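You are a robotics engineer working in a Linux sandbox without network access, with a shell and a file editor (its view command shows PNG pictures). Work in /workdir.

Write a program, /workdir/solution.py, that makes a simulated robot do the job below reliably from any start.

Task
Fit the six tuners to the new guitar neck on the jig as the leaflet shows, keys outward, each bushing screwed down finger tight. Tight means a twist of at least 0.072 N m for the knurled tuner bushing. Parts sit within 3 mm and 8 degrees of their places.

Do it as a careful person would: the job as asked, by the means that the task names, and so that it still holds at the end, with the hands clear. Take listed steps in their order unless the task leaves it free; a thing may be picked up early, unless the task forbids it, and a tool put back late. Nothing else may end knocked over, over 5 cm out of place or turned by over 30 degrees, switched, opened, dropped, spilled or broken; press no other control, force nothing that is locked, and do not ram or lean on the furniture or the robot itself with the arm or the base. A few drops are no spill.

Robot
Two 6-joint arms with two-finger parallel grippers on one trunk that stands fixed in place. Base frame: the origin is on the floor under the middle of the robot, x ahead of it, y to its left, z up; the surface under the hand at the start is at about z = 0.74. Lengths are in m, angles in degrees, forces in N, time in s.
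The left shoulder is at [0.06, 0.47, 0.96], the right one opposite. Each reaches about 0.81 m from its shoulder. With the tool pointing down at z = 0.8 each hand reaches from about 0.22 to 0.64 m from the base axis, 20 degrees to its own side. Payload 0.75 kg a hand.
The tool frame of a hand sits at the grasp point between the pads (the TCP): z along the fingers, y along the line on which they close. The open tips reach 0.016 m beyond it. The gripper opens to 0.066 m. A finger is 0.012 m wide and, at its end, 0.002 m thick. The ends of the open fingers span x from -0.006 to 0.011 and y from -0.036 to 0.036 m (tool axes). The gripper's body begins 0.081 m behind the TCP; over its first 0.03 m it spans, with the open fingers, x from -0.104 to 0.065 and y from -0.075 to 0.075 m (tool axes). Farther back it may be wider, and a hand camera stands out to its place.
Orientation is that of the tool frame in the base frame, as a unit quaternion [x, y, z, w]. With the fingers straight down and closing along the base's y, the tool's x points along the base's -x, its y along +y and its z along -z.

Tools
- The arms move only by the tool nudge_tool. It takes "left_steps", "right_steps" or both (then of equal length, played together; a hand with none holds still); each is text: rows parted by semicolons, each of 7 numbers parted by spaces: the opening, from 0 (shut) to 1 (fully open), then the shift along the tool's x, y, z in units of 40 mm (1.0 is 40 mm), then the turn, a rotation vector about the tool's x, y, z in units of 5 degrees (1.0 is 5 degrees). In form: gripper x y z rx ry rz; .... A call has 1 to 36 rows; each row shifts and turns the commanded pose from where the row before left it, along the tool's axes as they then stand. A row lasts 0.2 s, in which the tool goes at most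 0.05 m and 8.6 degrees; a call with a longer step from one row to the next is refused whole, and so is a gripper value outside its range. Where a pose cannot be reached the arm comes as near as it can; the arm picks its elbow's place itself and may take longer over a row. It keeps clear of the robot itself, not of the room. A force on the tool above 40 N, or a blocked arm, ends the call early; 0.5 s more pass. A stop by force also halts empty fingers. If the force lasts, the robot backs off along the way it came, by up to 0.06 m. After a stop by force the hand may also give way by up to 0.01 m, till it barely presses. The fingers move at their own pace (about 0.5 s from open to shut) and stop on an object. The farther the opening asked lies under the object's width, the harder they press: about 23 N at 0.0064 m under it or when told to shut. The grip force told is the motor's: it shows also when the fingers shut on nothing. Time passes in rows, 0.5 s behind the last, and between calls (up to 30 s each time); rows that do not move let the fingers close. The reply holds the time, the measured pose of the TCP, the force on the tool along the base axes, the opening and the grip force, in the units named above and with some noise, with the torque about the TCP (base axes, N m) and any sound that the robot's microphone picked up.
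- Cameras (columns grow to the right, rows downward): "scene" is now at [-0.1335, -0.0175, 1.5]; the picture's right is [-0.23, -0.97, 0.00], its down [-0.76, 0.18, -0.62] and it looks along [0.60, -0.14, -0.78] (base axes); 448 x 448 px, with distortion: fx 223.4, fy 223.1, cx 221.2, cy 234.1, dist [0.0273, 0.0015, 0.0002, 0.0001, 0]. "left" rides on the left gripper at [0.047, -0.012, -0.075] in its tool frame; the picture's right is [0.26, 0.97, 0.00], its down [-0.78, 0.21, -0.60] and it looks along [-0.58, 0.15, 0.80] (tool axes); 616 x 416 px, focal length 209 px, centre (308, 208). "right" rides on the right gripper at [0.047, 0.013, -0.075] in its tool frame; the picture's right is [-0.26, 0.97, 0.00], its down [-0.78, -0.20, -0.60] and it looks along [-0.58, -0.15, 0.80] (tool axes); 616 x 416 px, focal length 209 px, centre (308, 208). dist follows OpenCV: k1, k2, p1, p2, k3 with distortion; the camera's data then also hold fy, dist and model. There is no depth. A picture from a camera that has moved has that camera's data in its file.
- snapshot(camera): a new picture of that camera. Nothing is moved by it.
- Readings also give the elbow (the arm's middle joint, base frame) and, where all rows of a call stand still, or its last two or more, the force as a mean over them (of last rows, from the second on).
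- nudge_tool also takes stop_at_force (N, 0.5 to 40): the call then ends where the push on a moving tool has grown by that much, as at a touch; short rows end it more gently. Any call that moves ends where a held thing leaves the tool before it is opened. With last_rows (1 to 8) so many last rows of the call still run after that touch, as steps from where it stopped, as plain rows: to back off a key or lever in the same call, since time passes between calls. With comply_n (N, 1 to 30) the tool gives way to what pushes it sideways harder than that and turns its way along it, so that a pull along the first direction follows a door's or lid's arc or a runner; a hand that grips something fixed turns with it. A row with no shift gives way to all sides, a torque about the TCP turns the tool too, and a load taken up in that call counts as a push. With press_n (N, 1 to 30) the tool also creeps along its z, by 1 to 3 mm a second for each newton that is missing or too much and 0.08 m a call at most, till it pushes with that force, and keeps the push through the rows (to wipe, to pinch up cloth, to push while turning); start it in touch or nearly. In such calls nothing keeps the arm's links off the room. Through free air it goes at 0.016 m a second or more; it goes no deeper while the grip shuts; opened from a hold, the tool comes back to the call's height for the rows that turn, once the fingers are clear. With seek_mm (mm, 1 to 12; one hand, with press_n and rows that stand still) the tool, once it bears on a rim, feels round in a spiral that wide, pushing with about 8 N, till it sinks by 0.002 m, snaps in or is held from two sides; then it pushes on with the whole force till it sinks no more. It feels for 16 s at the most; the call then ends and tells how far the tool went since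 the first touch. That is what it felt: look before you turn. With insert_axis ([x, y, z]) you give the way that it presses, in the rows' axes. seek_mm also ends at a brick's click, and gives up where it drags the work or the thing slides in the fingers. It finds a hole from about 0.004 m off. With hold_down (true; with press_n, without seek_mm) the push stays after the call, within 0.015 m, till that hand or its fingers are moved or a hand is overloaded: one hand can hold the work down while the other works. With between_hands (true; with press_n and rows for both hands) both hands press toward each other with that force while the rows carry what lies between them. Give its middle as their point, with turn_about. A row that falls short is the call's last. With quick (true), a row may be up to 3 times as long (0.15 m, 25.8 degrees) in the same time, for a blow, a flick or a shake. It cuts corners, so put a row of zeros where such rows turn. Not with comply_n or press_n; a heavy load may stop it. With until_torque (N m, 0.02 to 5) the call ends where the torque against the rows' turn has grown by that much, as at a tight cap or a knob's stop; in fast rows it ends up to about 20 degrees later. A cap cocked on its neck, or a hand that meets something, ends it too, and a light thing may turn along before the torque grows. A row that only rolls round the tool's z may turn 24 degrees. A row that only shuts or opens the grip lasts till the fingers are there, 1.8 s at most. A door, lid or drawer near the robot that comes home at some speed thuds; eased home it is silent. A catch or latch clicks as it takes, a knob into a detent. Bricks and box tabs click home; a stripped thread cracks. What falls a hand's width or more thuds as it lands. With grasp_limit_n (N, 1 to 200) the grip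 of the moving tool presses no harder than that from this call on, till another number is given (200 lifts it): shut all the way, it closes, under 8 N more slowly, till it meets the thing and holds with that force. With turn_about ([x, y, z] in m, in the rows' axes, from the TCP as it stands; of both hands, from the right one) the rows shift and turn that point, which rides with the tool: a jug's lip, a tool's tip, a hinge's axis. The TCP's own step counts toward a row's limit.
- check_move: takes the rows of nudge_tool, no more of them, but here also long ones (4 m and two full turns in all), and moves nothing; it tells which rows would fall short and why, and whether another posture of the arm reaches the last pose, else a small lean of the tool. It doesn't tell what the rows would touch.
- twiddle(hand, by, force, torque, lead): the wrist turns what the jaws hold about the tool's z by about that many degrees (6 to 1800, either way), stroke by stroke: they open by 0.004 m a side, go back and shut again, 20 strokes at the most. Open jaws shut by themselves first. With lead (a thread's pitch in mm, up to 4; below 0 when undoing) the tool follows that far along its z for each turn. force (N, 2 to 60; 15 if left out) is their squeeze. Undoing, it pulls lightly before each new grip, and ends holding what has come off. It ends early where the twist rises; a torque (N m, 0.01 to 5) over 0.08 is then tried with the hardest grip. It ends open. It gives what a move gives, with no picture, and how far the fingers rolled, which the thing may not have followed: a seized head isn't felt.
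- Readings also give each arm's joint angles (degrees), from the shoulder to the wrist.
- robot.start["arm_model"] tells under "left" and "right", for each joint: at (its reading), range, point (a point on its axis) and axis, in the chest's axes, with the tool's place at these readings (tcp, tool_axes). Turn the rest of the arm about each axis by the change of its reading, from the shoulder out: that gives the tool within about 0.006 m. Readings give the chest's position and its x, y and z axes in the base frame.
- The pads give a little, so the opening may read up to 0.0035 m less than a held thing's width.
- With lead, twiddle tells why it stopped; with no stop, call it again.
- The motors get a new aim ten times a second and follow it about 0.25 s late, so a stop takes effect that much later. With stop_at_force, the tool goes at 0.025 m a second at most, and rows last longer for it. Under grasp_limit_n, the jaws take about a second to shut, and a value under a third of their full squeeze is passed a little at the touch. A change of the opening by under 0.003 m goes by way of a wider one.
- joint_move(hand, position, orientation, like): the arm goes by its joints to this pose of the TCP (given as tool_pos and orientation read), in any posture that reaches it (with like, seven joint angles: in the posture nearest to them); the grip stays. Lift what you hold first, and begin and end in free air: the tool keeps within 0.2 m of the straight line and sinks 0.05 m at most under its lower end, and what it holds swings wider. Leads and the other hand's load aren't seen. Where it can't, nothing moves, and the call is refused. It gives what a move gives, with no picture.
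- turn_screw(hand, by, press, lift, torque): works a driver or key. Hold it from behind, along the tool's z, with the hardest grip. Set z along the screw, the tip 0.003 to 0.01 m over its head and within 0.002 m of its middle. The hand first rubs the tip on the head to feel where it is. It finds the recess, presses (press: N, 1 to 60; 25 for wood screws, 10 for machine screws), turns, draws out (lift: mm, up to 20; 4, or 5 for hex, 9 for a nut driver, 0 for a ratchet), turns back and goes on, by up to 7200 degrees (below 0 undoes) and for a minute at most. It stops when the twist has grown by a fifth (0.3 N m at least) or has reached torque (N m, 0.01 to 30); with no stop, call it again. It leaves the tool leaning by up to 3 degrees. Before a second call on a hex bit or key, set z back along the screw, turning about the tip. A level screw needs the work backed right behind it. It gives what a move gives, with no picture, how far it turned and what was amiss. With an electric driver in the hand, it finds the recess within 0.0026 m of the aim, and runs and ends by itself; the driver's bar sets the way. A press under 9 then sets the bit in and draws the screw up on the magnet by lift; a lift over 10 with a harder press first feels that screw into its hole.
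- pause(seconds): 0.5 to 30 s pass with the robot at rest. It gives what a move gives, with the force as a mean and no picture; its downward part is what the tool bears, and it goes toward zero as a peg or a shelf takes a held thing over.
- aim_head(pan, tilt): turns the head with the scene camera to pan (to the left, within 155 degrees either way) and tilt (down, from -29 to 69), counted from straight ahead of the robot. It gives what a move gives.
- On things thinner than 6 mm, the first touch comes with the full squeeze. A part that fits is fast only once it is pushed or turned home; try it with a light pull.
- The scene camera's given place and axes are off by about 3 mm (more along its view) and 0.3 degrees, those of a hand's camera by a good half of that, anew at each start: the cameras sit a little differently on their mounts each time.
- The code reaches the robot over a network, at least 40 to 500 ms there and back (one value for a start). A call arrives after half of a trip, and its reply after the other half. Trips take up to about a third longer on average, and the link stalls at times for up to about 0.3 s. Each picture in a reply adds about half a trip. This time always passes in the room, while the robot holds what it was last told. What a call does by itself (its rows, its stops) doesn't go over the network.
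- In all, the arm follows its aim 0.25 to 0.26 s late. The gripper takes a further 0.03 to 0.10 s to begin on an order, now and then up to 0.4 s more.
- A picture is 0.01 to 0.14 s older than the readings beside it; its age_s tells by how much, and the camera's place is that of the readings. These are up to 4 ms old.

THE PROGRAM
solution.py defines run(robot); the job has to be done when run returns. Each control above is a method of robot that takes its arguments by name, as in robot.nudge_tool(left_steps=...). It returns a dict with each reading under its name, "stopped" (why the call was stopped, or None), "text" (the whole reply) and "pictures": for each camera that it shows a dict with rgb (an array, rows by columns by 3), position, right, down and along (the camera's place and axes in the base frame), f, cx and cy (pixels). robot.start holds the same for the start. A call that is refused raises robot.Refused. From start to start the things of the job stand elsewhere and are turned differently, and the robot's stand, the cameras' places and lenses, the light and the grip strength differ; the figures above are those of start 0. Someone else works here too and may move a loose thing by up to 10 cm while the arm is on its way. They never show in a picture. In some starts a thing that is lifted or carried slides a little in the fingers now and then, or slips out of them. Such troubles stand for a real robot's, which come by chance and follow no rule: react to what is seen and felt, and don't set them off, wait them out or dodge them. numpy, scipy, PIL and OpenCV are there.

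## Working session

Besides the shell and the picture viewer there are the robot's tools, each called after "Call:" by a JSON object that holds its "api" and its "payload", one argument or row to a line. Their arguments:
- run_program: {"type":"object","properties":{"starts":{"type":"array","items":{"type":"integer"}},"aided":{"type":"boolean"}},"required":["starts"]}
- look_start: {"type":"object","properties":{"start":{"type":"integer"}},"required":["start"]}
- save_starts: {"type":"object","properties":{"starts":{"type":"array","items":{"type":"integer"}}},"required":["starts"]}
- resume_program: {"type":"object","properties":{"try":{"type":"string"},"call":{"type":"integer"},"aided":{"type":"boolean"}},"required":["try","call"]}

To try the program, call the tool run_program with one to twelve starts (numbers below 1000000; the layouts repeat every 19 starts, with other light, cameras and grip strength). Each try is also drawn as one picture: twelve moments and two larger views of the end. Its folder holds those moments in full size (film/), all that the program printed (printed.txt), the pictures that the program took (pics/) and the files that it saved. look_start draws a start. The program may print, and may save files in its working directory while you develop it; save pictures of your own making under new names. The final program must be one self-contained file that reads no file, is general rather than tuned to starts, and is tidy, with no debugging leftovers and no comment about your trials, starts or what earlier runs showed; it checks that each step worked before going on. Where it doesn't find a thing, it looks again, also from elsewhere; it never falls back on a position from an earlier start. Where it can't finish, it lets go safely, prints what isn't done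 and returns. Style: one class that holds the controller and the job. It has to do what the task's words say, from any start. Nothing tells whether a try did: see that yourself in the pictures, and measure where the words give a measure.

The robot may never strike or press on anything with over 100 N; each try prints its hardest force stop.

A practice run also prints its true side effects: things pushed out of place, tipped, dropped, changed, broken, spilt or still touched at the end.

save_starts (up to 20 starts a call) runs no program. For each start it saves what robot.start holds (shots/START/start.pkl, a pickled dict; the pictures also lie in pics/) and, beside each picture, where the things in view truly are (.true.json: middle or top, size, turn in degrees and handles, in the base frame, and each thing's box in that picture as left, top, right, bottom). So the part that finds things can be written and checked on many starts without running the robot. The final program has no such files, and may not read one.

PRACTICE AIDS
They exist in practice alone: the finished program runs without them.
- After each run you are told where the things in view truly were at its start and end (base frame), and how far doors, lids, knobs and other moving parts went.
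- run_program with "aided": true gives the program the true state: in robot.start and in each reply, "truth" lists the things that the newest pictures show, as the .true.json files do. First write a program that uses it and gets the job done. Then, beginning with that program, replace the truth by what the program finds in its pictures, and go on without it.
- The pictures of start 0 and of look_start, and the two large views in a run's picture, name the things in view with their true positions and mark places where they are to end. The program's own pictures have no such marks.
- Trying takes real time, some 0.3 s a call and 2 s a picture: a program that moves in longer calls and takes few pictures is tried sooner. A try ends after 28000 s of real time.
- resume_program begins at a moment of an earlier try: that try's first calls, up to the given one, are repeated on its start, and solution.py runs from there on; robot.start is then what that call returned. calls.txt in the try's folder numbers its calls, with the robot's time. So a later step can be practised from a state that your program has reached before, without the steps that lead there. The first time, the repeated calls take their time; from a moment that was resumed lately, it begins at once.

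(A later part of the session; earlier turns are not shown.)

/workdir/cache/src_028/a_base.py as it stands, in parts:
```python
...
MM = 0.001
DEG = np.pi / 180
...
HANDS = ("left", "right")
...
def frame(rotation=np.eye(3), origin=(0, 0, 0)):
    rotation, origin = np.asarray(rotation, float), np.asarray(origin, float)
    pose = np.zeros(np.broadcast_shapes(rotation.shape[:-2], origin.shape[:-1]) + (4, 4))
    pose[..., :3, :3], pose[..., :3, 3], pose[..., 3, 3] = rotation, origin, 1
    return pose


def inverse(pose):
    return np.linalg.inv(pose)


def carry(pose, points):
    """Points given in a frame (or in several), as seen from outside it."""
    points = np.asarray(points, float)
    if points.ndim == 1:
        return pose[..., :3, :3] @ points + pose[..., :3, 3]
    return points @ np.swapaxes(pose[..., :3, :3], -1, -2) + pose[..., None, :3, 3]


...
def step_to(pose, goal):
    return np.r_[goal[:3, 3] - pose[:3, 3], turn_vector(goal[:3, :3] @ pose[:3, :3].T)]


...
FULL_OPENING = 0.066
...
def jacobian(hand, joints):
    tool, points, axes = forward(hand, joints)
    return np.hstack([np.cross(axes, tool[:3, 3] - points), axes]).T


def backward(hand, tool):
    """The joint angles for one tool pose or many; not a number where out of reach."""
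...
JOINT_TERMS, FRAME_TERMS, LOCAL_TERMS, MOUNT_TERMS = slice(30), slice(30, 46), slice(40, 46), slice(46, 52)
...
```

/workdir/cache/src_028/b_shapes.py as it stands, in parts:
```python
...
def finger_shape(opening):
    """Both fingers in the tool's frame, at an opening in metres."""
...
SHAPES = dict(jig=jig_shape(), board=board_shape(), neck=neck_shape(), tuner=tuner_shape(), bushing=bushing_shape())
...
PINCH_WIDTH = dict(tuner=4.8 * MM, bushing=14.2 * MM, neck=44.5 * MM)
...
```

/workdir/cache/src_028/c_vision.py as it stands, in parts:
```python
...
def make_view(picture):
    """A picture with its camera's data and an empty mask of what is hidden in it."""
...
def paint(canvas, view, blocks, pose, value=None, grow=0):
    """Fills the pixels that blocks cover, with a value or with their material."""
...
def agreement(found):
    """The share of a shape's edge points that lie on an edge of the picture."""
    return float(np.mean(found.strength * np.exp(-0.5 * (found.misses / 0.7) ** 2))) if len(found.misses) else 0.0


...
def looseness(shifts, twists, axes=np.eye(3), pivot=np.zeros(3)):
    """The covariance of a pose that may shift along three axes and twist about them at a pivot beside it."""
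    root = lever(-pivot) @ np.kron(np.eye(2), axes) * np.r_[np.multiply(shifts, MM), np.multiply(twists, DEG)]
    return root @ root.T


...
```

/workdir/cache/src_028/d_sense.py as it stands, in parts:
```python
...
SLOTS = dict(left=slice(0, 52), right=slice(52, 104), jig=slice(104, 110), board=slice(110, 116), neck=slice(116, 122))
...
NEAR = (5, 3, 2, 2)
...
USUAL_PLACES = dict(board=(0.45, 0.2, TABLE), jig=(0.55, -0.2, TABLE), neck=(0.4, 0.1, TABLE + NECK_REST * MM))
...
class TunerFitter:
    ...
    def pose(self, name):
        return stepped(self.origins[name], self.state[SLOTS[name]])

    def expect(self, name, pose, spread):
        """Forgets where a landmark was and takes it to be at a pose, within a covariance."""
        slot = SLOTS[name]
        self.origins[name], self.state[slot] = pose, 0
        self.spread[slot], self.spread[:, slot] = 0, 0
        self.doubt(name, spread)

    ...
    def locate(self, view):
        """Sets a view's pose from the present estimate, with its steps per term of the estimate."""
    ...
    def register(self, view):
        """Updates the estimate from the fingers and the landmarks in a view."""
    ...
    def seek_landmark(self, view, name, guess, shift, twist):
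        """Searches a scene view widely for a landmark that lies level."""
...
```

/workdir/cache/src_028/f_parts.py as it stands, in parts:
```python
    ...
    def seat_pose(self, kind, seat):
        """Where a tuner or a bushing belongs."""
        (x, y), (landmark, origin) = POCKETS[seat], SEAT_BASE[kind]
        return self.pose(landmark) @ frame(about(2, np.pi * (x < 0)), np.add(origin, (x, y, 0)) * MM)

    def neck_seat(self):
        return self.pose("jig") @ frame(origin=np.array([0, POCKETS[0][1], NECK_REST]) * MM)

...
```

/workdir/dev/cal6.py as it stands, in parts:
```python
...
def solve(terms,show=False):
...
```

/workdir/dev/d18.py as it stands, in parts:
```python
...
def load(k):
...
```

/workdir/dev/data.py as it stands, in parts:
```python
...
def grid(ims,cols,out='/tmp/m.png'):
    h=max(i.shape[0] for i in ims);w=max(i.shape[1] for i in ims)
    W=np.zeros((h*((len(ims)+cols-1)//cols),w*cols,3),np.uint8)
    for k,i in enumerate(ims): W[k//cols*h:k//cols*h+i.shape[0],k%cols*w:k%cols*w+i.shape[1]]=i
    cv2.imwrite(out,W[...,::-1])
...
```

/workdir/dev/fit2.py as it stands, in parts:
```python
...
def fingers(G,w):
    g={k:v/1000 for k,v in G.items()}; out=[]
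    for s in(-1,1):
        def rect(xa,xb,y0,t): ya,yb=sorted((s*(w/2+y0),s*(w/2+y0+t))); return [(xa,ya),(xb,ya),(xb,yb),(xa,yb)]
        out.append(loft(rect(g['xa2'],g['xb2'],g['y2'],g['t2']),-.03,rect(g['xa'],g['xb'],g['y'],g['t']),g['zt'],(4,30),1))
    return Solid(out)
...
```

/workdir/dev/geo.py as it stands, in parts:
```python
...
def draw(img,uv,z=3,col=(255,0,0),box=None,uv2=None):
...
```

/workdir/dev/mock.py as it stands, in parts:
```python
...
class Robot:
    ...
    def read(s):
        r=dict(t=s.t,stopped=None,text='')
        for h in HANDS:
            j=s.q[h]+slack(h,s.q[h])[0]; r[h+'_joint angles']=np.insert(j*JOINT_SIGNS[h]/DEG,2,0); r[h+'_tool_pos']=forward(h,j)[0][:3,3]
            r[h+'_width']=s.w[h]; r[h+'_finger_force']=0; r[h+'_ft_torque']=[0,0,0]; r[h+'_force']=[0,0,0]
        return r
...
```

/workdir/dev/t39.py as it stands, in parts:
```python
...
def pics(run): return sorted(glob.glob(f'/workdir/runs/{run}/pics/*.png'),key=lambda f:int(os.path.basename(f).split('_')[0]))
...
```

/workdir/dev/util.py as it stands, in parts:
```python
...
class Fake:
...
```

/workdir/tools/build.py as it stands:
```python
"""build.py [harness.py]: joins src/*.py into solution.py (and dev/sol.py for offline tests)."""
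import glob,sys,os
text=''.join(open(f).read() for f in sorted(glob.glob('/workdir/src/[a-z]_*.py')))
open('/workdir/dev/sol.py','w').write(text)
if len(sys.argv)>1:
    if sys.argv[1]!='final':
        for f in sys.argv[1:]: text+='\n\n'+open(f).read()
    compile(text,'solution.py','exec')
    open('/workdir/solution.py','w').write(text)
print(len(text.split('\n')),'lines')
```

```bash
cd /workdir; ls runs/028_start1023/pics/*.png | xargs -n1 basename | sort -n | head -150 | tr '\n' ' '; echo; cat runs/028_start1023/pics/570_*.json; echo; cat dev/util.py; cat dev/t39.py; sed -n 1,80p src/c_vision.py; nproc
```

```text
000_left.png 000_right.png 000_scene.png 008_scene.png 010_right.png 013_right.png 015_right.png 018_right.png 022_left.png 025_left.png 027_left.png 030_left.png 032_left.png 035_left.png 038_left.png 041_left.png 044_left.png 047_left.png 050_left.png 052_left.png 055_left.png 058_left.png 061_left.png 064_left.png 066_left.png 069_left.png 071_left.png 073_left.png 076_left.png 078_left.png 082_right.png 085_right.png 089_left.png 091_left.png 093_left.png 096_left.png 098_left.png 100_left.png 103_left.png 105_left.png 108_left.png 110_left.png 114_right.png 116_right.png 119_right.png 121_right.png 125_left.png 135_left.png 137_left.png 149_left.png 152_left.png 164_left.png 169_left.png 171_left.png 181_left.png 183_left.png 194_left.png 198_left.png 202_right.png 209_right.png 211_right.png 224_right.png 228_right.png 232_left.png 239_left.png 241_left.png 252_left.png 256_left.png 258_left.png 267_left.png 270_left.png 282_left.png 286_left.png 288_left.png 298_left.png 300_left.png 309_right.png 316_right.png 318_right.png 326_right.png 331_right.png 334_left.png 336_right.png 344_right.png 345_left.png 348_right.png 349_left.png 351_right.png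 352_left.png 361_right.png 362_left.png 364_right.png 365_left.png 372_right.png 373_left.png 382_right.png 383_left.png 387_right.png 388_left.png 390_right.png 391_left.png 394_left.png 397_right.png 400_left.png 410_left.png 412_left.png 416_left.png 421_left.png 423_left.png 448_left.png 474_left.png 499_left.png 524_left.png 549_left.png 555_left.png 559_right.png 568_right.png 570_right.png 576_right.png 578_right.png 588_right.png 590_right.png 594_right.png 600_right.png 603_right.png 605_right.png 607_right.png 610_left.png 612_left.png 614_left.png 617_left.png 620_right.png 622_right.png 624_right.png 626_right.png 628_right.png 630_right.png 632_right.png 635_left.png 639_right.png 642_left.png 644_left.png 647_right.png 649_right.png 652_left.png 654_left.png 656_left.png 659_right.png 661_right.png 664_right.png 
{"position": [0.5294, -0.0553, 0.8524], "right": [-0.3737, 0.9037, 0.2091], "down": [0.207, -0.1384, 0.9685], "along": [0.9042, 0.4052, -0.1354], "f": 209.2, "cx": 308.0, "cy": 208.0, "age_s": 0.11}
from sol import *
import sol,pickle,json,time
np.set_printoptions(precision=3,suppress=True,linewidth=200)
KIND={'machine head tuner':'tuner','knurled tuner bushing':'bushing','tuner jig':'jig','tuner board':'board','new guitar neck':'neck'}
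def truth0(k):
    out={}
    for f in ('scene','left','right'):
        for t in json.load(open(f'/workdir/shots/{k}/pics/000_{f}.true.json'))['things']: out[(t['name'],tuple(t['centre']))]=t
    return list(out.values())
def tpose(t):
    k=KIND[t['name']]; R=about(2,(t['yaw']+90)*DEG); c=np.array(t['centre'],float)
    if k in('jig','board'):
        if R[1,1]<0: R=R@about(2,np.pi)
        return frame(R,[c[0],c[1],TABLE])
    if k=='neck':
        if R[1,1]<0: R=R@about(2,np.pi)
        return frame(R,c+R@[0,.2703,0]+[0,0,t['foot_top_z'][0]-c[2]])
    if k=='tuner': return frame(R,c-R@[.0135,0,0]+[0,0,t['foot_top_z'][0]-c[2]])
    return frame(R,[c[0],c[1],t['foot_top_z'][0]])
def fmt(s): return '(%s mm | %s deg)'%(' '.join('%.1f'%(x/MM) for x in s[:3]),' '.join('%.2f'%(x/DEG) for x in s[3:]))
def draw(view,items,scale=2,crop=None):
    im=cv2.resize(view.image.clip(0,255).astype(np.uint8),None,fx=scale,fy=scale,interpolation=cv2.INTER_CUBIC)
    for body,pose,col in items:
        e=outline(body,carry(inverse(pose),view.pose[:3,3])); px=project(view,carry(pose,e.points)); ok=shows(view,px) if col!=(0,255,255) else shows(view,px,0*view.hidden)
        for u in (px[ok]+.5)*scale-.5: cv2.circle(im,(int(u[0]*8),int(u[1]*8)),6,col,-1,shift=3)
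    if crop is not None:
        c,h=crop; x,y=((np.array(c)+.5)*scale).astype(int); h=int(h*scale)
        im=cv2.copyMakeBorder(im,2*h,2*h,2*h,2*h,cv2.BORDER_CONSTANT); x=np.clip(x,-h,im.shape[1]-3*h); y=np.clip(y,-h,im.shape[0]-3*h); im=im[y+h:y+3*h,x+h:x+3*h]
    return im
def grid(ims,cols,out='/tmp/m.png'):
    h=max(i.shape[0] for i in ims);w=max(i.shape[1] for i in ims)
    W=np.zeros((h*((len(ims)+cols-1)//cols),w*cols,3),np.uint8)
    for k,i in enumerate(ims): W[k//cols*h:k//cols*h+i.shape[0],k%cols*w:k%cols*w+i.shape[1]]=i
    cv2.imwrite(out,W[...,::-1])
class Fake:
    def __init__(s,start): s.start=start; s.now=start
    def snapshot(s,camera): return s.now
import glob
class Run:
    def __init__(s,run):
        s.D=pickle.load(open(f'/workdir/runs/{run}/views.pkl','rb')); s.views={v['number']:v for v in s.D['views']}; s.replies=s.D['replies']
        s.files=sorted((f for f in glob.glob(f'/workdir/runs/{run}/pics/*.png') if not f.split('/')[-1].startswith('000')),key=lambda f:int(f.split('/')[-1].split('_')[0]))
        s.files=s.files[len(s.files)-len(s.views):] if len(s.files)>len(s.views) else s.files
    def view(s,n,grow=4):
        d=s.views[n]; im=cv2.imread(s.files[n-1])[...,::-1].astype(np.float32)
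        v=Record(image=im,hidden=np.zeros(im.shape[:2],np.uint8),**d)
        if v.camera in HANDS: v.fingers=finger_shape(v.width); paint(v.hidden,v,v.fingers.blocks,v.tool,1,grow=grow)
        return v
    def show(s,n,scale=2,crop=None,plain=False):
        v=s.view(n); items=[]
        if not plain and hasattr(v,'marks'):
            items=[(SHAPES[k],p,(255,0,255)) for k,p in v.marks.items()]+[(SHAPES[k],p,(0,255,0) if i in v.held else (255,0,0)) for i,(k,p,seat) in enumerate(v.parts)]
        im=draw(v,items,scale,crop); cv2.putText(im,str(n),(4,16),0,.6,(255,255,0),2); return im
from util import *
import sys,os
def pics(run): return sorted(glob.glob(f'/workdir/runs/{run}/pics/*.png'),key=lambda f:int(os.path.basename(f).split('_')[0]))
if __name__=='__main__':
    ims=[]
    for run in sorted(glob.glob('/workdir/runs/%s_*'%sys.argv[1])):
        f=pics(os.path.basename(run))[-1]; im=cv2.imread(f)[...,::-1][0:230,150:470]; im=cv2.resize(im,None,fx=1.5,fy=1.5,interpolation=cv2.INTER_CUBIC)
        im=(255*(im/255.)**.75).astype(np.uint8); cv2.putText(im,run[-4:],(4,16),0,.6,(255,255,0),2); ims.append(im)
    grid(ims,4)

# ---------------------------------------------------------------- pictures

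TEMPLATE_PITCH, TEMPLATE_SIZE = dict(tuner=2 * MM, bushing=1 * MM), 44


def make_view(picture):
    """A picture with its camera's data and an empty mask of what is hidden in it."""
    axes = np.array([picture["right"], picture["down"], picture["along"]], float).T
    left, _, right = np.linalg.svd(axes)
    image = np.asarray(picture["rgb"], np.float32)
    return Record(image=image, pose=frame(left @ right, picture["position"]),
                  focal=picture["f"], centre=np.array([picture["cx"], picture["cy"]]) - 0.5,
                  hidden=np.zeros(image.shape[:2], np.uint8))


def project(view, points):
    local = (points - view.pose[:3, 3]) @ view.pose[:3, :3]
    return local[..., :2] * (view.focal / np.maximum(local[..., 2:], 1e-3)) + view.centre


def pixel_indices(view, poses, points):
    """Where the points of a shape fall in the flattened picture, for each of many poses."""
    lens = np.array([[view.focal, 0, view.centre[0] + 0.5, 0], [0, view.focal, view.centre[1] + 0.5, 0], [0, 0, 1, 0]])
    matrices = (lens @ inverse(view.pose) @ poses).astype(np.float32).swapaxes(0, 1)
    column, row, depth = matrices @ np.c_[points, np.ones(len(points))].T.astype(np.float32)
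    scale, (height, width) = 1 / np.maximum(depth, 1e-3), view.hidden.shape
    row, column = np.clip(row * scale, 0, height - 1), np.clip(column * scale, 0, width - 1)
    return row.astype(np.int32) * width + column.astype(np.int32)


def rays(view, pixels):
    flat = (np.asarray(pixels, float) - view.centre) / view.focal
    return np.concatenate([flat, np.ones(flat.shape[:-1] + (1,))], -1) @ view.pose[:3, :3].T


def sample(image, pixels):
    """The image's values at a two-dimensional array of pixel positions."""
    return cv2.remap(image, np.clip(pixels, -9, 9999).astype(np.float32), None, cv2.INTER_LINEAR,
                     borderMode=cv2.BORDER_REPLICATE)


def shows(view, pixels, hidden=None):
    hidden = view.hidden if hidden is None else hidden
    height, width = hidden.shape
    column, row = np.moveaxis(np.clip(pixels, 0, (width - 1, height - 1)).round().astype(int), -1, 0)
    return (column > 1) & (column < width - 2) & (row > 1) & (row < height - 2) & (hidden[row, column] == 0)


def paint(canvas, view, blocks, pose, value=None, grow=0):
    """Fills the pixels that blocks cover, with a value or with their material."""
    eye, along = view.pose[:3, 3], view.pose[:3, 2]
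    for item in blocks:
        corners = carry(pose, item.corners)
        depth = (corners - eye) @ along - 5 * MM
        if depth.min() < 0:
            near, far = lattice(np.flatnonzero(depth < 0), np.flatnonzero(depth >= 0)).T
            share = (depth[far] / (depth[far] - depth[near]))[:, None]
            corners = np.vstack([corners[depth >= 0], corners[far] + share * (corners[near] - corners[far])])
        if len(corners):
            hull = cv2.convexHull((project(view, corners) * 8).astype(np.int32))
            colour = int(item.stuff if value is None else value)
            cv2.fillConvexPoly(canvas, hull, colour, shift=3)
            if grow:
                cv2.polylines(canvas, [hull], True, colour, 2 * grow, shift=3)


def tones(image):
    """Log of red to green, of blue to green, and of brightness."""
    red, green, blue = np.moveaxis(np.log(image + 6), -1, 0)
    return np.stack([red - green, blue - green, green], -1)


def find_edges(view, edges, pose, reach, hidden=None):
    """Seeks a shape's edges in a picture, up to a number of pixels from where a pose puts them.

    Gives for each edge point its place, how its pixel moves with it, how far off the
    edge was found, and how distinct that edge is.
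    """
    points = carry(pose, edges.points)
2
```

```bash
cd /workdir; python tools/build.py; cat > dev/t43.py <<'EOF'
from t39 import *
def picture(f):
    j=json.load(open(f[:-4]+'.json')); j['rgb']=cv2.imread(f)[...,::-1]; return j
class Rep(TunerFitter):
    log=[]
    def shot(s,f,width,held=None):
        camera=os.path.basename(f)[:-4].split('_')[1]
        view=make_view(picture(f)); view.camera=camera
        if camera in HANDS:
            view.joints = backward(camera, view.pose @ inverse(s.arms[camera].mount))
            view.fingers, view.held = finger_shape(width), held
            s.locate(view); paint(view.hidden, view, view.fingers.blocks, view.tool, 1, grow=4)
        return view
    def jostle(s,shift):
        if shift>2*MM: s.log.append('again')
        super().jostle(shift)
    def track(s,view,name,guess,reaches=NEAR):
        r=super().track(view,name,guess,reaches)
        if name!='fingers' and r[0] is not None: s.log.append('%s %.2f'%(name,r[0]))
        return r
def num(f): return int(os.path.basename(f).split('_')[0])
def begin(run,start,seed):
    st=pickle.load(open(f'/workdir/shots/{start}/start.pkl','rb')); f=Rep(Fake(st)); f.generator=np.random.default_rng(seed)
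    P=[p for p in pics(run) if num(p)>0]
    v=f.shot(P[0],0)
    for name, place in USUAL_PLACES.items(): f.seek_landmark(v, name, frame(origin=place), (0.07, 0.11), 7 * DEG)
    for p in P[1:11]: f.register(f.shot(p,FULL_OPENING))
    return f,P
if __name__=='__main__':
    f,P=begin('028_start1023',1023,0)
    for p in P:
        if num(p) in (82,85,114,116,119,121,202,309,331,334,125): 
            f.log.clear(); f.register(f.shot(p,FULL_OPENING)); print(num(p),f.log)
    f.expect('neck',f.neck_seat(),looseness((1, 1, 1), (0.2, 0.5, 0.2))); f.neck_laid=True
    f.parts=[Record(kind='tuner',seat=k,pose=None) for k in range(6)]
    for p in P:
        n=num(p)
        if 394<=n<=559 and n not in (410,412,421,423):
            f.log.clear(); v=f.shot(p,FULL_OPENING); f.register(v); print(n,f.log,v.agreement.get('fingers'), f.seat_pose('bushing',1)[:3,3]/MM); f.jostle(.3*MM)
    pickle.dump((f.state,f.spread,f.origins,f.arms),open('/tmp/st.pkl','wb'))
    f.parts.append(Record(kind='bushing',seat=0,pose=None))
    import copy
    for seed in range(3):
        f.state,f.spread,f.origins,f.arms=pickle.load(open('/tmp/st.pkl','rb')); f.generator=np.random.default_rng(seed)
        for p in P:
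            n=num(p)
            if 568<=n<=607:
                held=n<603
                f.log.clear(); v=f.shot(p,PINCH_WIDTH['bushing'] if held else FULL_OPENING,held)
                before=carry(inverse(v.tool),f.seat_pose('bushing',1)[:3,3])/MM
                f.register(v); print(seed,n,f.log, f.seat_pose('bushing',1)[:3,3]/MM,'rel',before,carry(inverse(v.tool),f.seat_pose('bushing',1)[:3,3])/MM)
EOF
cd dev; time python t43.py
```

```text
2327 lines
82 ['neck 0.62', 'jig 0.86', 'neck 0.65', 'neck 0.82']
85 ['jig 0.60', 'board 0.91', 'neck 0.90', 'jig 0.64', 'jig 0.66']
114 ['jig 0.68', 'neck 0.80', 'board 0.86']
116 ['board 0.90', 'jig 0.67', 'neck 0.81']
119 ['neck 0.74', 'jig 0.59', 'jig 0.59', 'jig 0.95']
121 ['board 0.92', 'jig 0.67', 'neck 0.72']
125 ['board 0.85', 'jig 0.21', 'jig 0.21', 'jig 0.70']
202 ['board 0.98']
309 ['board 0.99', 'neck 0.66']
331 ['jig 0.49', 'board 0.99', 'jig 0.49', 'jig 0.49']
334 ['jig 0.49', 'neck 0.59', 'jig 0.49', 'jig 0.49', 'neck 0.58', 'neck 0.55']
394 ['jig 0.81', 'neck 0.78'] 0.8313363174916483 [613.346 -12.247 777.602]
397 ['neck 0.82', 'jig 0.82'] 0.932659219619064 [613.499 -12.162 777.606]
400 ['jig 0.49', 'board 0.95', 'jig 0.51'] 0.8481860237866176 [613.067 -11.296 777.562]
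416 ['jig 0.80', 'neck 0.46', 'neck 0.46', 'again', 'neck 0.58'] 0.0451910631276777 [612.428 -11.742 778.382]
448 ['jig 0.80', 'neck 0.28', 'neck 0.28', 'again', 'neck 0.58'] 0.06890248481313713 [611.427 -12.297 778.574]
474 ['jig 0.75', 'neck 0.60', 'neck 0.61', 'again', 'neck 0.62'] 0.08599125548814657 [612.535 -12.322 778.73 ]
499 ['jig 0.83', 'neck 0.25', 'neck 0.25', 'again', 'neck 0.60'] 0.06058785457009957 [611.778 -12.974 778.785]
524 ['jig 0.71', 'neck 0.56', 'neck 0.56', 'again', 'neck 0.64'] 0.05864281537219856 [612.545 -12.847 778.794]
549 ['jig 0.71', 'neck 0.50', 'neck 0.50', 'again', 'neck 0.63'] 0.045856601382566774 [612.508 -11.007 778.843]
555 ['jig 0.78', 'neck 0.54', 'neck 0.54', 'again', 'neck 0.61'] 0.07303627253559296 [612.884 -10.734 778.887]
559 ['jig 0.61', 'board 0.97', 'neck 0.59', 'neck 0.60', 'again', 'neck 0.39', 'jig 0.65'] 0.8724329537693912 [611.673 -10.872 778.941]
0 568 ['board 0.91', 'neck 0.51', 'jig 0.77', 'neck 0.50', 'again', 'neck 0.54'] [611.175 -11.294 778.974] rel [-168.35  -101.574  183.13 ] [-167.74  -102.398  182.841]
0 570 ['board 0.98', 'neck 0.63', 'neck 0.64', 'again', 'neck 0.72'] [611.83  -11.354 778.989] rel [26.543  6.041 40.931] [25.783  6.268 41.584]
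0 576 ['board 0.96', 'neck 0.48', 'neck 0.48', 'again', 'neck 0.69'] [612.712 -12.052 778.986] rel [28.872 -0.553 32.944] [28.721 -1.776 33.632]
0 578 ['board 0.94', 'neck 0.65'] [612.869 -11.806 778.998] rel [31.842 -0.489 39.367] [31.784 -0.202 39.306]
0 588 ['board 0.98', 'neck 0.72'] [612.876 -11.726 779.003] rel [28.508 -1.586 34.161] [28.243 -1.624 34.238]
0 590 ['board 0.00', 'neck 0.12', 'board 0.00', 'board 0.95', 'neck 0.12', 'again', 'neck 0.45'] [617.07   -5.959 779.004] rel [30.84  -1.757 39.382] [26.096  0.816 44.027]
0 594 ['board 0.93', 'neck 0.27', 'neck 0.26', 'again', 'neck 0.63'] [613.406 -10.861 779.022] rel [23.785  0.092 27.843] [28.464 -2.244 23.36 ]
0 600 ['board 0.93', 'neck 0.71'] [613.609 -10.723 779.017] rel [42.06  -6.457 38.394] [42.351 -6.553 38.387]
0 603 ['jig 0.82', 'neck 0.76', 'board 0.00', 'board 0.00', 'board 0.99'] [613.813 -10.591 779.016] rel [22.546  9.978 83.41 ] [23.486  9.592 83.394]
0 605 ['board 0.98', 'neck 0.78'] [613.766 -10.639 779.014] rel [28.996  6.457 83.361] [29.701  6.49  82.987]
0 607 ['jig 0.85', 'board 0.97', 'neck 0.78'] [613.943 -10.621 778.975] rel [  0.66    8.223 176.063] [  2.051   7.521 176.474]
1 568 ['board 0.91', 'neck 0.51', 'jig 0.77', 'neck 0.50', 'again', 'neck 0.53'] [611.175 -11.294 778.974] rel [-168.35  -101.574  183.13 ] [-167.74  -102.398  182.841]
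1 570 ['board 0.98', 'neck 0.63', 'neck 0.64', 'again', 'neck 0.71'] [611.83  -11.354 778.989] rel [26.543  6.041 40.931] [25.783  6.268 41.584]
1 576 ['board 0.96', 'neck 0.48', 'neck 0.48', 'again', 'neck 0.69'] [612.716 -11.98  778.984] rel [28.872 -0.553 32.944] [28.686 -1.715 33.685]
1 578 ['board 0.94', 'neck 0.66'] [612.862 -11.755 778.996] rel [31.806 -0.428 39.419] [31.775 -0.177 39.323]
1 588 ['board 0.98', 'neck 0.72'] [612.874 -11.678 779.001] rel [28.499 -1.561 34.179] [28.228 -1.601 34.266]
1 590 ['board 0.00', 'neck 0.12', 'board 0.00', 'board 0.95', 'neck 0.12', 'again', 'neck 0.46'] [617.099  -5.974 779.003] rel [30.825 -1.733 39.409] [26.091  0.769 44.054]
1 594 ['board 0.93', 'neck 0.26', 'neck 0.26', 'again', 'neck 0.63'] [613.386 -10.847 779.021] rel [23.783  0.045 27.875] [28.462 -2.246 23.364]
1 600 ['board 0.93', 'neck 0.71'] [613.595 -10.71  779.016] rel [42.059 -6.459 38.397] [42.352 -6.556 38.385]
1 603 ['jig 0.81', 'neck 0.77', 'board 0.00', 'board 0.00', 'board 0.99'] [613.8   -10.581 779.015] rel [22.553  9.962 83.415] [23.487  9.593 83.393]
1 605 ['board 0.98', 'neck 0.78'] [613.754 -10.63  779.013] rel [28.998  6.473 83.361] [29.702  6.491 82.986]
1 607 ['jig 0.85', 'board 0.97', 'neck 0.78'] [613.933 -10.614 778.974] rel [  0.657   8.218 176.054] [  2.052   7.52  176.471]
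2 568 ['board 0.91', 'neck 0.51', 'jig 0.77', 'neck 0.50', 'again', 'neck 0.53'] [611.175 -11.294 778.974] rel [-168.35  -101.574  183.13 ] [-167.74  -102.398  182.841]
2 570 ['board 0.98', 'neck 0.63', 'neck 0.64', 'again', 'neck 0.70'] [611.83  -11.354 778.989] rel [26.543  6.041 40.931] [25.783  6.268 41.584]
2 576 ['board 0.96', 'neck 0.48', 'neck 0.48', 'again', 'neck 0.70'] [612.704 -12.003 778.984] rel [28.872 -0.553 32.944] [28.697 -1.728 33.657]
2 578 ['board 0.94', 'neck 0.66'] [612.852 -11.777 778.996] rel [31.818 -0.441 39.391] [31.779 -0.179 39.308]
2 588 ['board 0.98', 'neck 0.72'] [612.868 -11.705 779.001] rel [28.503 -1.563 34.163] [28.236 -1.606 34.245]
2 590 ['board 0.00', 'neck 0.12', 'board 0.00', 'board 0.95', 'neck 0.12', 'again', 'neck 0.45'] [617.097  -5.998 779.003] rel [30.834 -1.739 39.388] [26.097  0.763 44.039]
2 594 ['board 0.93', 'neck 0.27', 'neck 0.26', 'again', 'neck 0.62'] [613.427 -10.862 779.021] rel [23.784  0.039 27.853] [28.456 -2.269 23.39 ]
2 600 ['board 0.93', 'neck 0.71'] [613.636 -10.716 779.017] rel [42.054 -6.478 38.423] [42.348 -6.56  38.415]
2 603 ['jig 0.81', 'neck 0.76', 'board 0.00', 'board 0.00', 'board 0.99'] [613.819 -10.583 779.014] rel [22.561  9.996 83.419] [23.484  9.59  83.392]
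2 605 ['board 0.98', 'neck 0.78'] [613.767 -10.633 779.013] rel [28.989  6.46  83.367] [29.695  6.491 82.992]
2 607 ['jig 0.85', 'board 0.97', 'neck 0.79'] [613.94  -10.613 778.974] rel [  0.664   8.226 176.07 ] [  2.049   7.52  176.488]
real	0m9.208s
user	0m17.006s
sys	0m0.633s
```

```bash
cd /workdir; grep -n "LOCAL_TERMS\|ARM_SPREAD\|MOUNT_TERMS" src/*.py; sed -n '/^def error_model/,/^def in_rows/p' src/a_base.py; sed -n '/^ARM_SPREAD/,+8p' src/a_base.py; sed -n '/^def hunt/,/^def [a-z_]*(/p' src/c_vision.py; sed -n '/^def agreement/,+8p' src/c_vision.py; sed -n '/^def nearness/,+5p' src/a_base.py; sed -n '/^def sliding/,+5p' src/*.py; sed -n '/^def looseness/,+9p' src/*.py; sed -n 585,604p runs/028_start1023/calls.txt; for n in 588 590 594 600 603; do cat runs/028_start1023/pics/${n}_right.json; echo; done
```

```text
src/a_base.py:260:ARM_SPREAD = np.r_[np.array([1.2, 1.2, 1.2, 3.5, 2.5, 4]) * DEG, [0.006] * 6, [0.005] * 12,
src/a_base.py:264:JOINT_TERMS, FRAME_TERMS, LOCAL_TERMS, MOUNT_TERMS = slice(30), slice(30, 46), slice(40, 46), slice(46, 52)
src/a_base.py:280:    rates[LOCAL_TERMS] = np.eye(6)
src/d_sense.py:39:FIRST_SPREAD = np.diag(np.r_[ARM_SPREAD, ARM_SPREAD, [0] * 18] ** 2)
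src/d_sense.py:65:        errors[LOCAL_TERMS] *= nearness(joints, self.arms[hand].anchor)
src/d_sense.py:132:        view.pose = view.tool @ stepped(self.arms[view.camera].mount, self.state[slot][MOUNT_TERMS])
src/d_sense.py:133:        view.mount_steps[:, slot][:, MOUNT_TERMS] = np.kron(np.eye(2), view.tool[:3, :3])
src/d_sense.py:229:        terms = np.arange(len(self.state))[SLOTS[hand]][LOCAL_TERMS]
src/d_sense.py:233:        self.spread[terms, terms] += (1.02 - kept ** 2) * ARM_SPREAD[LOCAL_TERMS] ** 2
def error_model(hand, joints, errors):
    """The true joint angles, a further small step of the tool, and the tool's step per error."""
    swing = joints - [0, 0.7, 1.2, 0, 0.9, 0]
    basis = np.array([np.ones(6), swing, np.sin(swing), np.cos(swing) - 1,
                      weight_torques(hand, joints) - [0, 10, 4, 0, 0, 0]])
    true = joints + (basis * errors[JOINT_TERMS].reshape(5, 6)).sum(0)
    tool, points, axes = forward(hand, true)
    rates = np.zeros((len(errors), 6))
    rates[JOINT_TERMS] = (basis[:, :, None] * jacobian(hand, true).T).reshape(30, 6)
    rates[30:33, :3] = np.eye(3)
    rates[33:35] = np.hstack([np.cross(np.eye(3)[:2], tool[:3, 3] - points[0]), np.eye(3)[:2]])
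    rates[35:38, :3] = unit(points[2] - points[1]), axes[3], axes[5]
    rates[38:40, 3:] = tool[:3, :2].T
    rates[LOCAL_TERMS] = np.eye(6)
    return true, errors[FRAME_TERMS] @ rates[FRAME_TERMS], rates.T


def nearness(joints, others):
    """How much of an arm's local errors carries over from one posture to another."""
    return np.exp(-np.sum((joints - others) ** 2) / (30 * DEG) ** 2)
ARM_SPREAD = np.r_[np.array([1.2, 1.2, 1.2, 3.5, 2.5, 4]) * DEG, [0.006] * 6, [0.005] * 12,
                   [0, 0.0005, 0.001, 0.005, 0.005, 0], [6 * MM] * 3, [0.4 * DEG] * 2,
                   [1 * MM] * 3, [0.3 * DEG] * 2, [0.5 * MM] * 3, [0.15 * DEG] * 3,
                   np.array([2.2, 1.6, 3]) * MM, [0.2 * DEG] * 3] + 1e-6
JOINT_TERMS, FRAME_TERMS, LOCAL_TERMS, MOUNT_TERMS = slice(30), slice(30, 46), slice(40, 46), slice(46, 52)


def error_model(hand, joints, errors):
    """The true joint angles, a further small step of the tool, and the tool's step per error."""
def hunt(clues, pivot, spread, generator):
    """The step about a pivot, within a covariance, that lays points where the maps of their kinds are highest.

    Each clue is a view, its maps, the kinds of the points and the points.
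    """
    root = np.linalg.cholesky(spread + 1e-12 * np.eye(6))

    def scores(draws):
        steps = draws @ root.T
        poses = frame(turn(steps[:, 3:]), pivot + steps[:, :3])
        return sum(maps[kinds, pixel_indices(view, poses, points - pivot)].mean(1) - 0.001 * (draws ** 2).sum(1)
                   for view, maps, kinds, points in clues)

    draws = generator.normal(size=(2500, 6)) * 1.2
    for jitter in (0.3, 0.2, 0.12, 0.08, 0.05, 0.03, 0.02, 0.01):
        best = draws[np.argsort(-scores(draws))[:30]]
        pairs = generator.integers(30, size=(3, 500))
        draws = best[pairs[0]] + 0.4 * (best[pairs[1]] - best[pairs[2]]) + generator.normal(size=(500, 6)) * jitter
        draws = np.vstack([best, draws])
    return root @ best[0]


def fit_shape(views, body, pose, spread, reaches, step=np.zeros(6)):
def agreement(found):
    """The share of a shape's edge points that lie on an edge of the picture."""
    return float(np.mean(found.strength * np.exp(-0.5 * (found.misses / 0.7) ** 2))) if len(found.misses) else 0.0


def surface_points(body, generator, count=700):
    """Points over a shape and round it, as seen from above, with their materials."""
    points = generator.uniform(body.corners.min(0) - 0.03, body.corners.max(0) + 0.03, (count, 3)) * (1, 1, 0)
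    eye = np.array([0, 0, 100.0])
def nearness(joints, others):
    """How much of an arm's local errors carries over from one posture to another."""
    return np.exp(-np.sum((joints - others) ** 2) / (30 * DEG) ** 2)
def sliding(shift, twist):
    """The covariance of a pose that may slide and twist on the table."""
    return looseness((shift, shift, 0), (0, 0, twist))


def oddness(view, points, hidden):
def looseness(shifts, twists, axes=np.eye(3), pivot=np.zeros(3)):
    """The covariance of a pose that may shift along three axes and twist about them at a pivot beside it."""
    root = lever(-pivot) @ np.kron(np.eye(2), axes) * np.r_[np.multiply(shifts, MM), np.multiply(twists, DEG)]
    return root @ root.T


def sliding(shift, twist):
    """The covariance of a pose that may slide and twist on the table."""
    return looseness((shift, shift, 0), (0, 0, twist))

585 888.9 s nudge_tool
586 889.0 s snapshot
587 892.0 s nudge_tool
588 894.8 s nudge_tool
589 894.8 s snapshot
590 900.1 s nudge_tool
591 900.2 s snapshot
592 904.1 s nudge_tool
593 907.0 s nudge_tool
594 907.0 s snapshot
595 911.0 s nudge_tool
596 911.1 s snapshot
597 916.0 s nudge_tool
598 918.8 s nudge_tool
599 918.8 s snapshot
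600 921.0 s nudge_tool
601 921.1 s snapshot
602 923.8 s nudge_tool
603 923.9 s snapshot
604 927.2 s nudge_tool
{"position": [0.5307, -0.0482, 0.8452], "right": [-0.3929, 0.8937, 0.2167], "down": [0.1766, -0.158, 0.9716], "along": [0.9025, 0.42, -0.0958], "f": 209.2, "cx": 308.0, "cy": 208.0, "age_s": 0.113}
{"position": [0.5298, -0.0482, 0.8522], "right": [-0.388, 0.8965, 0.2142], "down": [0.1899, -0.1496, 0.9704], "along": [0.9019, 0.4171, -0.1122], "f": 209.2, "cx": 308.0, "cy": 208.0, "age_s": 0.115}
{"position": [0.5378, -0.0423, 0.839], "right": [-0.3864, 0.8958, 0.2194], "down": [0.1908, -0.1551, 0.9693], "along": [0.9023, 0.4164, -0.111], "f": 209.2, "cx": 308.0, "cy": 208.0, "age_s": 0.088}
{"position": [0.5354, -0.0408, 0.8601], "right": [-0.3955, 0.8906, 0.2247], "down": [0.1987, -0.1558, 0.9676], "along": [0.8967, 0.4274, -0.1153], "f": 209.2, "cx": 308.0, "cy": 208.0, "age_s": 0.114}
{"position": [0.5909, -0.0636, 0.9365], "right": [0.7327, -0.6645, -0.147], "down": [-0.6606, -0.7463, 0.0808], "along": [-0.1634, 0.0379, -0.9859], "f": 209.2, "cx": 308.0, "cy": 208.0, "age_s": 0.091}
```

```bash
cd /workdir/dev; cat > t44.py <<'EOF'
from t43 import *
st=pickle.load(open('/workdir/shots/1023/start.pkl','rb')); f=Rep(Fake(st)); P={num(p):p for p in pics('028_start1023')}
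f.state,f.spread,f.origins,f.arms=pickle.load(open('/tmp/st.pkl','rb')); f.neck_laid=True
f.parts=[Record(kind='tuner',seat=k,pose=None) for k in range(6)]+[Record(kind='bushing',seat=0,pose=None)]
ims=[]
for n in (568,570,576,578,588,590,594,600):
    v=f.shot(P[n],PINCH_WIDTH['bushing'],True)
    if n>=588: ims.append(draw(v,[(SHAPES[k],f.pose(k),(255,0,255)) for k in ('neck','board')]+[(SHAPES['post'],f.seat_pose('tuner',k),(0,255,0)) for k in range(6)],1.3 if 0 else 1))
    if n==590:
        terms=np.arange(len(f.state))[SLOTS['right']][LOCAL_TERMS]; f.spread[terms,terms]+=np.r_[[3*MM]*3,[2*DEG]*3]**2
    t=v.tool; f.log.clear(); f.register(v); print(n,f.log,fmt(step_to(t,v.tool)),'joints',np.linalg.solve(jacobian('right',v.joints),step_to(t,v.tool))/DEG,v.joints/DEG,f.seat_pose('bushing',1)[:3,3]/MM)
grid(ims,2)
EOF
python t44.py
```

```text
568 ['board 0.91', 'neck 0.51', 'jig 0.77', 'neck 0.50', 'again', 'neck 0.52'] (-0.1 0.3 0.1 mm | 0.14 -0.05 0.05 deg) joints [ 0.019 -0.021  0.063 -0.214 -0.1    0.251] [ 72.196  46.331  85.372 -63.731  39.551 105.775] [611.175 -11.294 778.974]
570 ['board 0.98', 'neck 0.63', 'neck 0.64', 'again', 'neck 0.71'] (0.2 -0.8 -0.0 mm | 0.03 0.31 -0.17 deg) joints [-0.083 -0.013 -0.091  0.369  0.31  -0.139] [ 40.79   57.245  52.447 -11.719  24.48   17.196] [611.83  -11.354 778.989]
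576 ['board 0.96', 'neck 0.48', 'neck 0.48', 'again', 'neck 0.69'] (-0.3 -0.0 0.4 mm | 0.01 0.06 0.10 deg) joints [-0.021 -0.088  0.074  0.336  0.029 -0.36 ] [ 41.118  58.882  50.919 -11.861  22.437  17.11 ] [612.715 -11.965 778.984]
578 ['board 0.94', 'neck 0.66'] (0.2 0.0 -0.1 mm | 0.04 -0.09 0.02 deg) joints [-0.014  0.021  0.028 -0.045 -0.148  0.004] [ 41.008  58.023  51.093 -11.011  23.588  16.06 ] [612.857 -11.743 778.996]
588 ['board 0.98', 'neck 0.72'] (-0.2 -0.0 -0.1 mm | 0.00 0.05 0.01 deg) joints [ 0.001 -0.019  0.042  0.089  0.007 -0.066] [ 41.218  58.462  51.957 -13.098  21.473  18.289] [612.871 -11.661 779.001]
590 ['board 0.98', 'neck 0.75'] (-0.2 -0.3 -2.4 mm | -0.10 0.13 -0.01 deg) joints [-0.006  0.209 -0.021 -0.004 -0.025  0.011] [ 41.262  58.011  51.238 -12.05   23.56   17.362] [612.91  -11.603 779.005]
594 ['board 0.94', 'neck 0.67'] (0.3 0.2 2.3 mm | 0.06 -0.04 0.04 deg) joints [-0.016 -0.169 -0.084  0.201  0.169 -0.226] [ 41.132  62.146  45.593 -10.914  24.865  16.386] [612.99  -11.575 779.008]
600 ['board 0.97', 'neck 0.74'] (0.2 0.4 0.4 mm | 0.04 -0.04 0.03 deg) joints [ 0.003  0.059 -0.175  0.064  0.055 -0.081] [41.252 59.995 45.695 -8.655 26.926 14.093] [613.11  -11.581 779.012]
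```

View /tmp/m.png

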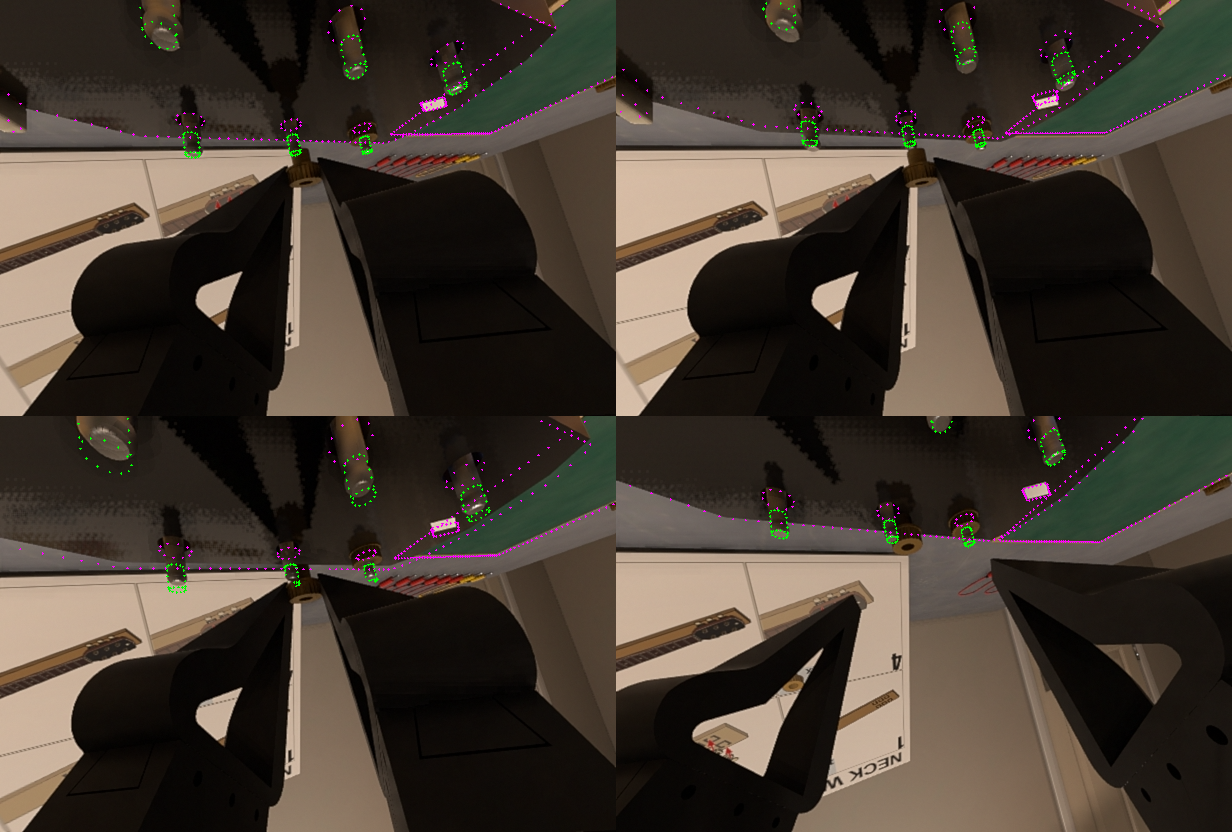

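```bash
cd /workdir/dev; cat > t45.py <<'EOF'
from t43 import *
P=[p for p in pics('028_start1023') if num(p)>0]; L=open('/workdir/runs/028_start1023/calls.txt').read().splitlines()
S=[i for i,l in enumerate(L) if 'snapshot' in l]; print(len(S),len(P))
tag={i:num(p) for i,p in zip(S,P)}
a=[i for i in tag if tag[i]==568][0]; b=[i for i in tag if tag[i]==600][0]
for i in range(a,b+1): print(L[i],tag.get(i,''))
EOF
python t45.py; cat harness.py | head -90; ls /workdir/runs/*/views.pkl | tail -20
```

```text
623 623
518 764.5 s snapshot 568
519 767.9 s nudge_tool 
520 768.0 s snapshot 570
521 768.9 s joint_move 
522 769.7 s joint_move 
523 770.5 s joint_move 
524 771.4 s joint_move 
525 772.1 s joint_move 
526 772.2 s snapshot 576
527 773.1 s nudge_tool 
528 773.2 s snapshot 578
529 774.1 s joint_move 
530 774.9 s joint_move 
531 775.7 s joint_move 
532 776.5 s joint_move 
533 777.3 s joint_move 
534 778.1 s joint_move 
535 779.0 s joint_move 
536 779.8 s joint_move 
537 780.6 s joint_move 
538 780.6 s snapshot 588
539 781.5 s nudge_tool 
540 781.6 s snapshot 590
541 782.7 s joint_move 
542 783.4 s joint_move 
543 784.2 s joint_move 
544 784.3 s snapshot 594
545 785.2 s joint_move 
546 786.0 s joint_move 
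547 787.1 s nudge_tool 
548 788.1 s nudge_tool 
549 789.3 s nudge_tool 
550 789.3 s snapshot 600
import resource, os, pickle, time, traceback, copy
np.set_printoptions(precision=2, suppress=True, linewidth=200)
KIND={'machine head tuner':'tuner','knurled tuner bushing':'bushing','tuner jig':'jig','tuner board':'board','new guitar neck':'neck'}
def tpose(t):
    k=KIND[t['name']]; R=about(2,(t['yaw']+90)*DEG); c=np.array(t['centre'],float)
    if k=='tuner': return frame(R,c-R@[.0135,0,0]+[0,0,t['foot_top_z'][0]-c[2]])
    return frame(R,[c[0],c[1],t['foot_top_z'][0]])
def fmt(s): return '(%s | %s)'%(' '.join('%.1f'%(x/MM) for x in s[:3]),' '.join('%.1f'%(x/DEG) for x in s[3:]))
def brief(a):
    if isinstance(a,Record) and hasattr(a,'kind'): return '%s@%s/%.0f'%(a.kind,np.round(a.pose[:3,3]/MM).astype(int),tilt(a.pose)/DEG)
    if isinstance(a,np.ndarray) and a.shape==(4,4): return '%s/%.0f'%(np.round(a[:3,3]/MM).astype(int),180-tilt(a)/DEG)
    if isinstance(a,np.ndarray) and a.shape==(3,): return str(np.round(a/MM,1))
    if isinstance(a,np.ndarray) and a.size>50: return 'map'
    if isinstance(a,Record) and hasattr(a,'legs'): return 'leg(%s n%d c%.1f %s)'%(a.hand,a.legs,a.cost,brief(a.tool))
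    if isinstance(a,Record) and hasattr(a,'image'): return 'view%d'%a.number
    if isinstance(a,(float,np.floating)): return '%.4g'%a
    if isinstance(a,(tuple,list)): return '['+' '.join(map(brief,a[:6]))+']'
    return str(a)[:60]
T0=time.time()
class Spy:
    def __init__(s,robot,dev): s.r=robot; s.dev=dev; s.start=robot.start; s.Refused=robot.Refused
    def __getattr__(s,name):
        def f(**k):
            d=s.dev; d.calls+=1; r=getattr(s.r,name)(**k)
            if 'truth' in r: d.truth=r['truth']
            if 't' in r: d.t=r['t']
            if name!='snapshot':
                h='left' if 'left_steps' in k or k.get('hand')=='left' else 'right'
                extra=[l for l in r['text'].split('\n') if not l.startswith(('left','right','chest','t:','head'))]
                extra=[l for l in extra if not l.startswith('stops so')]
                if 'short' in r['text'] and not extra: extra=[l for l in r['text'].split('\n') if 'short' in l]
                if r['stopped'] or extra: d.note('  !',name,*(extra or [r['stopped']]))
                d.replies.append((d.calls,name,k,{a:b for a,b in r.items() if a not in('pictures','truth','text')}))
            return r
        return f
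class Dev(TunerFitter):
    TRACE=()
    def __init__(s,robot):
        s.calls=0; s.t=0; s.views=[]; s.replies=[]; s.truth=robot.start.get('truth'); s.depth=0; s.npic=0; s.folder=os.getcwd()
        s.logf=open('log.txt','w'); ck=globals().get('RESUME')
        if ck and 't' in robot.start and robot.start['t']>1:
            s.robot,s.reply=Spy(robot,s),robot.start; s.restore('/workdir/runs/'+(ck if isinstance(ck,str) else ck(robot.start['t'],int(s.folder.split('start')[-1].split('_')[0])))+'.pkl')
        else: super().__init__(Spy(robot,s))
    def note(s,*a): print('%4d %4.0f %4.0f'%(s.calls,s.t,time.time()-T0),' '*s.depth,*a,file=s.logf,flush=True)
    def snapshot(s,camera):
        v=super().snapshot(camera); s.npic+=1; v.number=s.npic; s.flush(); s.last=v; return v
    def flush(s):
        v=getattr(s,'last',None)
        if v is not None:
            s.views.append(dict(number=v.number,camera=v.camera,pose=v.pose,tool=getattr(v,'tool',None),focal=v.focal,centre=v.centre,call=s.calls,
                width=s.reply.get(v.camera+'_width'),joints=getattr(v,'joints',None),truth=getattr(v,'truth',None),**getattr(v,'then',{})))
        s.last=None
    def mark(s,v):
        v.truth=s.truth; v.then=dict(marks={n:s.pose(n) for n in s.origins},parts=[(p.kind,s.place_of(p),p.seat) for p in s.parts],agreement=dict(getattr(v,'agreement',{})),
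                    held=[i for i,p in enumerate(s.parts) if any(a.held is p for a in s.arms.values())])
    def order(s,control,**k):
        if getattr(s,'last',None) is not None and not hasattr(s.last,'then'): s.mark(s.last)
        return super().order(control,**k)
    def look(s,camera):
        t=time.process_time(); v=super().look(camera); s.note('look',v.number,camera,' '.join('%s%.2f'%(n[0],a) for n,a in v.agreement.items()),'%.1fs'%(time.process_time()-t)); return v
    def match_part(s,*a,**k):
        s.last_seated=r=super().match_part(*a,**k); return r
    def checkpoint(s,tag):
        D={k:v for k,v in vars(s).items() if k not in('robot','logf','views','replies','last','folder','npic','reply','search','last_stroke')}
        pickle.dump(D,open('ck_%s.pkl'%tag,'wb')); s.note('CHECKPOINT',tag,'cpu %.0f rss %d'%(time.process_time(),resource.getrusage(0).ru_maxrss/1024),s.tj())
    def complain(s,e):
        if not isinstance(e,Mishap): s.note('CRASH',traceback.format_exc())
        s.note('COMPLAIN',e); super().complain(e)
    def attempt(s,step):
        r=super().attempt(step); s.checkpoint(str(s.calls)); s.finish(); return r
    def restore(s,path):
        vars(s).update(pickle.load(open(path,'rb'))); s.depth=0; s.forget(s.pose('board')[:3,3])
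    def finish(s):
        if getattr(s,'last',None) is not None and not hasattr(s.last,'then'): s.mark(s.last)
        s.flush(); pickle.dump(dict(views=s.views,replies=s.replies),open('views.pkl','wb'))
    def true_part(s,kind,near):
        c=[t for t in s.truth or [] if KIND.get(t['name'])==kind]
        return min(c,key=lambda t:distance(t['centre'],near)) if c else None
    def tr(s,part):
        t=s.true_part(part.kind,carry(s.place_of(part),MIDDLE[part.kind])); return '%s yaw %s tilt %s z %s'%(t['centre'],t['yaw'],t['tilt'],t['foot_top_z']) if t else '-'
    def tj(s):
        t=[t for t in s.truth or [] if t['name']=='tuner jig']; return 'jig %s yaw %s'%(t[0]['centre'],t[0]['yaw']) if t else '-'
    def tn(s):
        t=[t for t in s.truth or [] if t['name']=='new guitar neck']; return '%s yaw %s tilt %s z %s'%(t[0]['centre'],t[0]['yaw'],t[0]['tilt'],t[0]['foot_top_z']) if t else '-'
def traced(name):
    inner=getattr(TunerFitter,name)
    def f(s,*a,**k):
        quiet=name in('arrive','sight','measure_grip','route','grip','recognise','rest_part','seated','watch_neck','stroke','stroke_arc')
        t0=time.process_time()
        if not quiet: s.note(name,*map(brief,a))
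/workdir/runs/025_start99/views.pkl
/workdir/runs/026_start64/views.pkl
/workdir/runs/026_start67/views.pkl
/workdir/runs/026_start69/views.pkl
/workdir/runs/026_start70/views.pkl
/workdir/runs/026_start80/views.pkl
/workdir/runs/026_start83/views.pkl
/workdir/runs/026_start91/views.pkl
/workdir/runs/027_start108/views.pkl
/workdir/runs/027_start111/views.pkl
/workdir/runs/027_start113/views.pkl
/workdir/runs/027_start64/views.pkl
/workdir/runs/027_start69/views.pkl
/workdir/runs/027_start70/views.pkl
/workdir/runs/027_start80/views.pkl
/workdir/runs/027_start82/views.pkl
/workdir/runs/027_start83/views.pkl
/workdir/runs/027_start91/views.pkl
/workdir/runs/027_start93/views.pkl
/workdir/runs/027_start99/views.pkl
```

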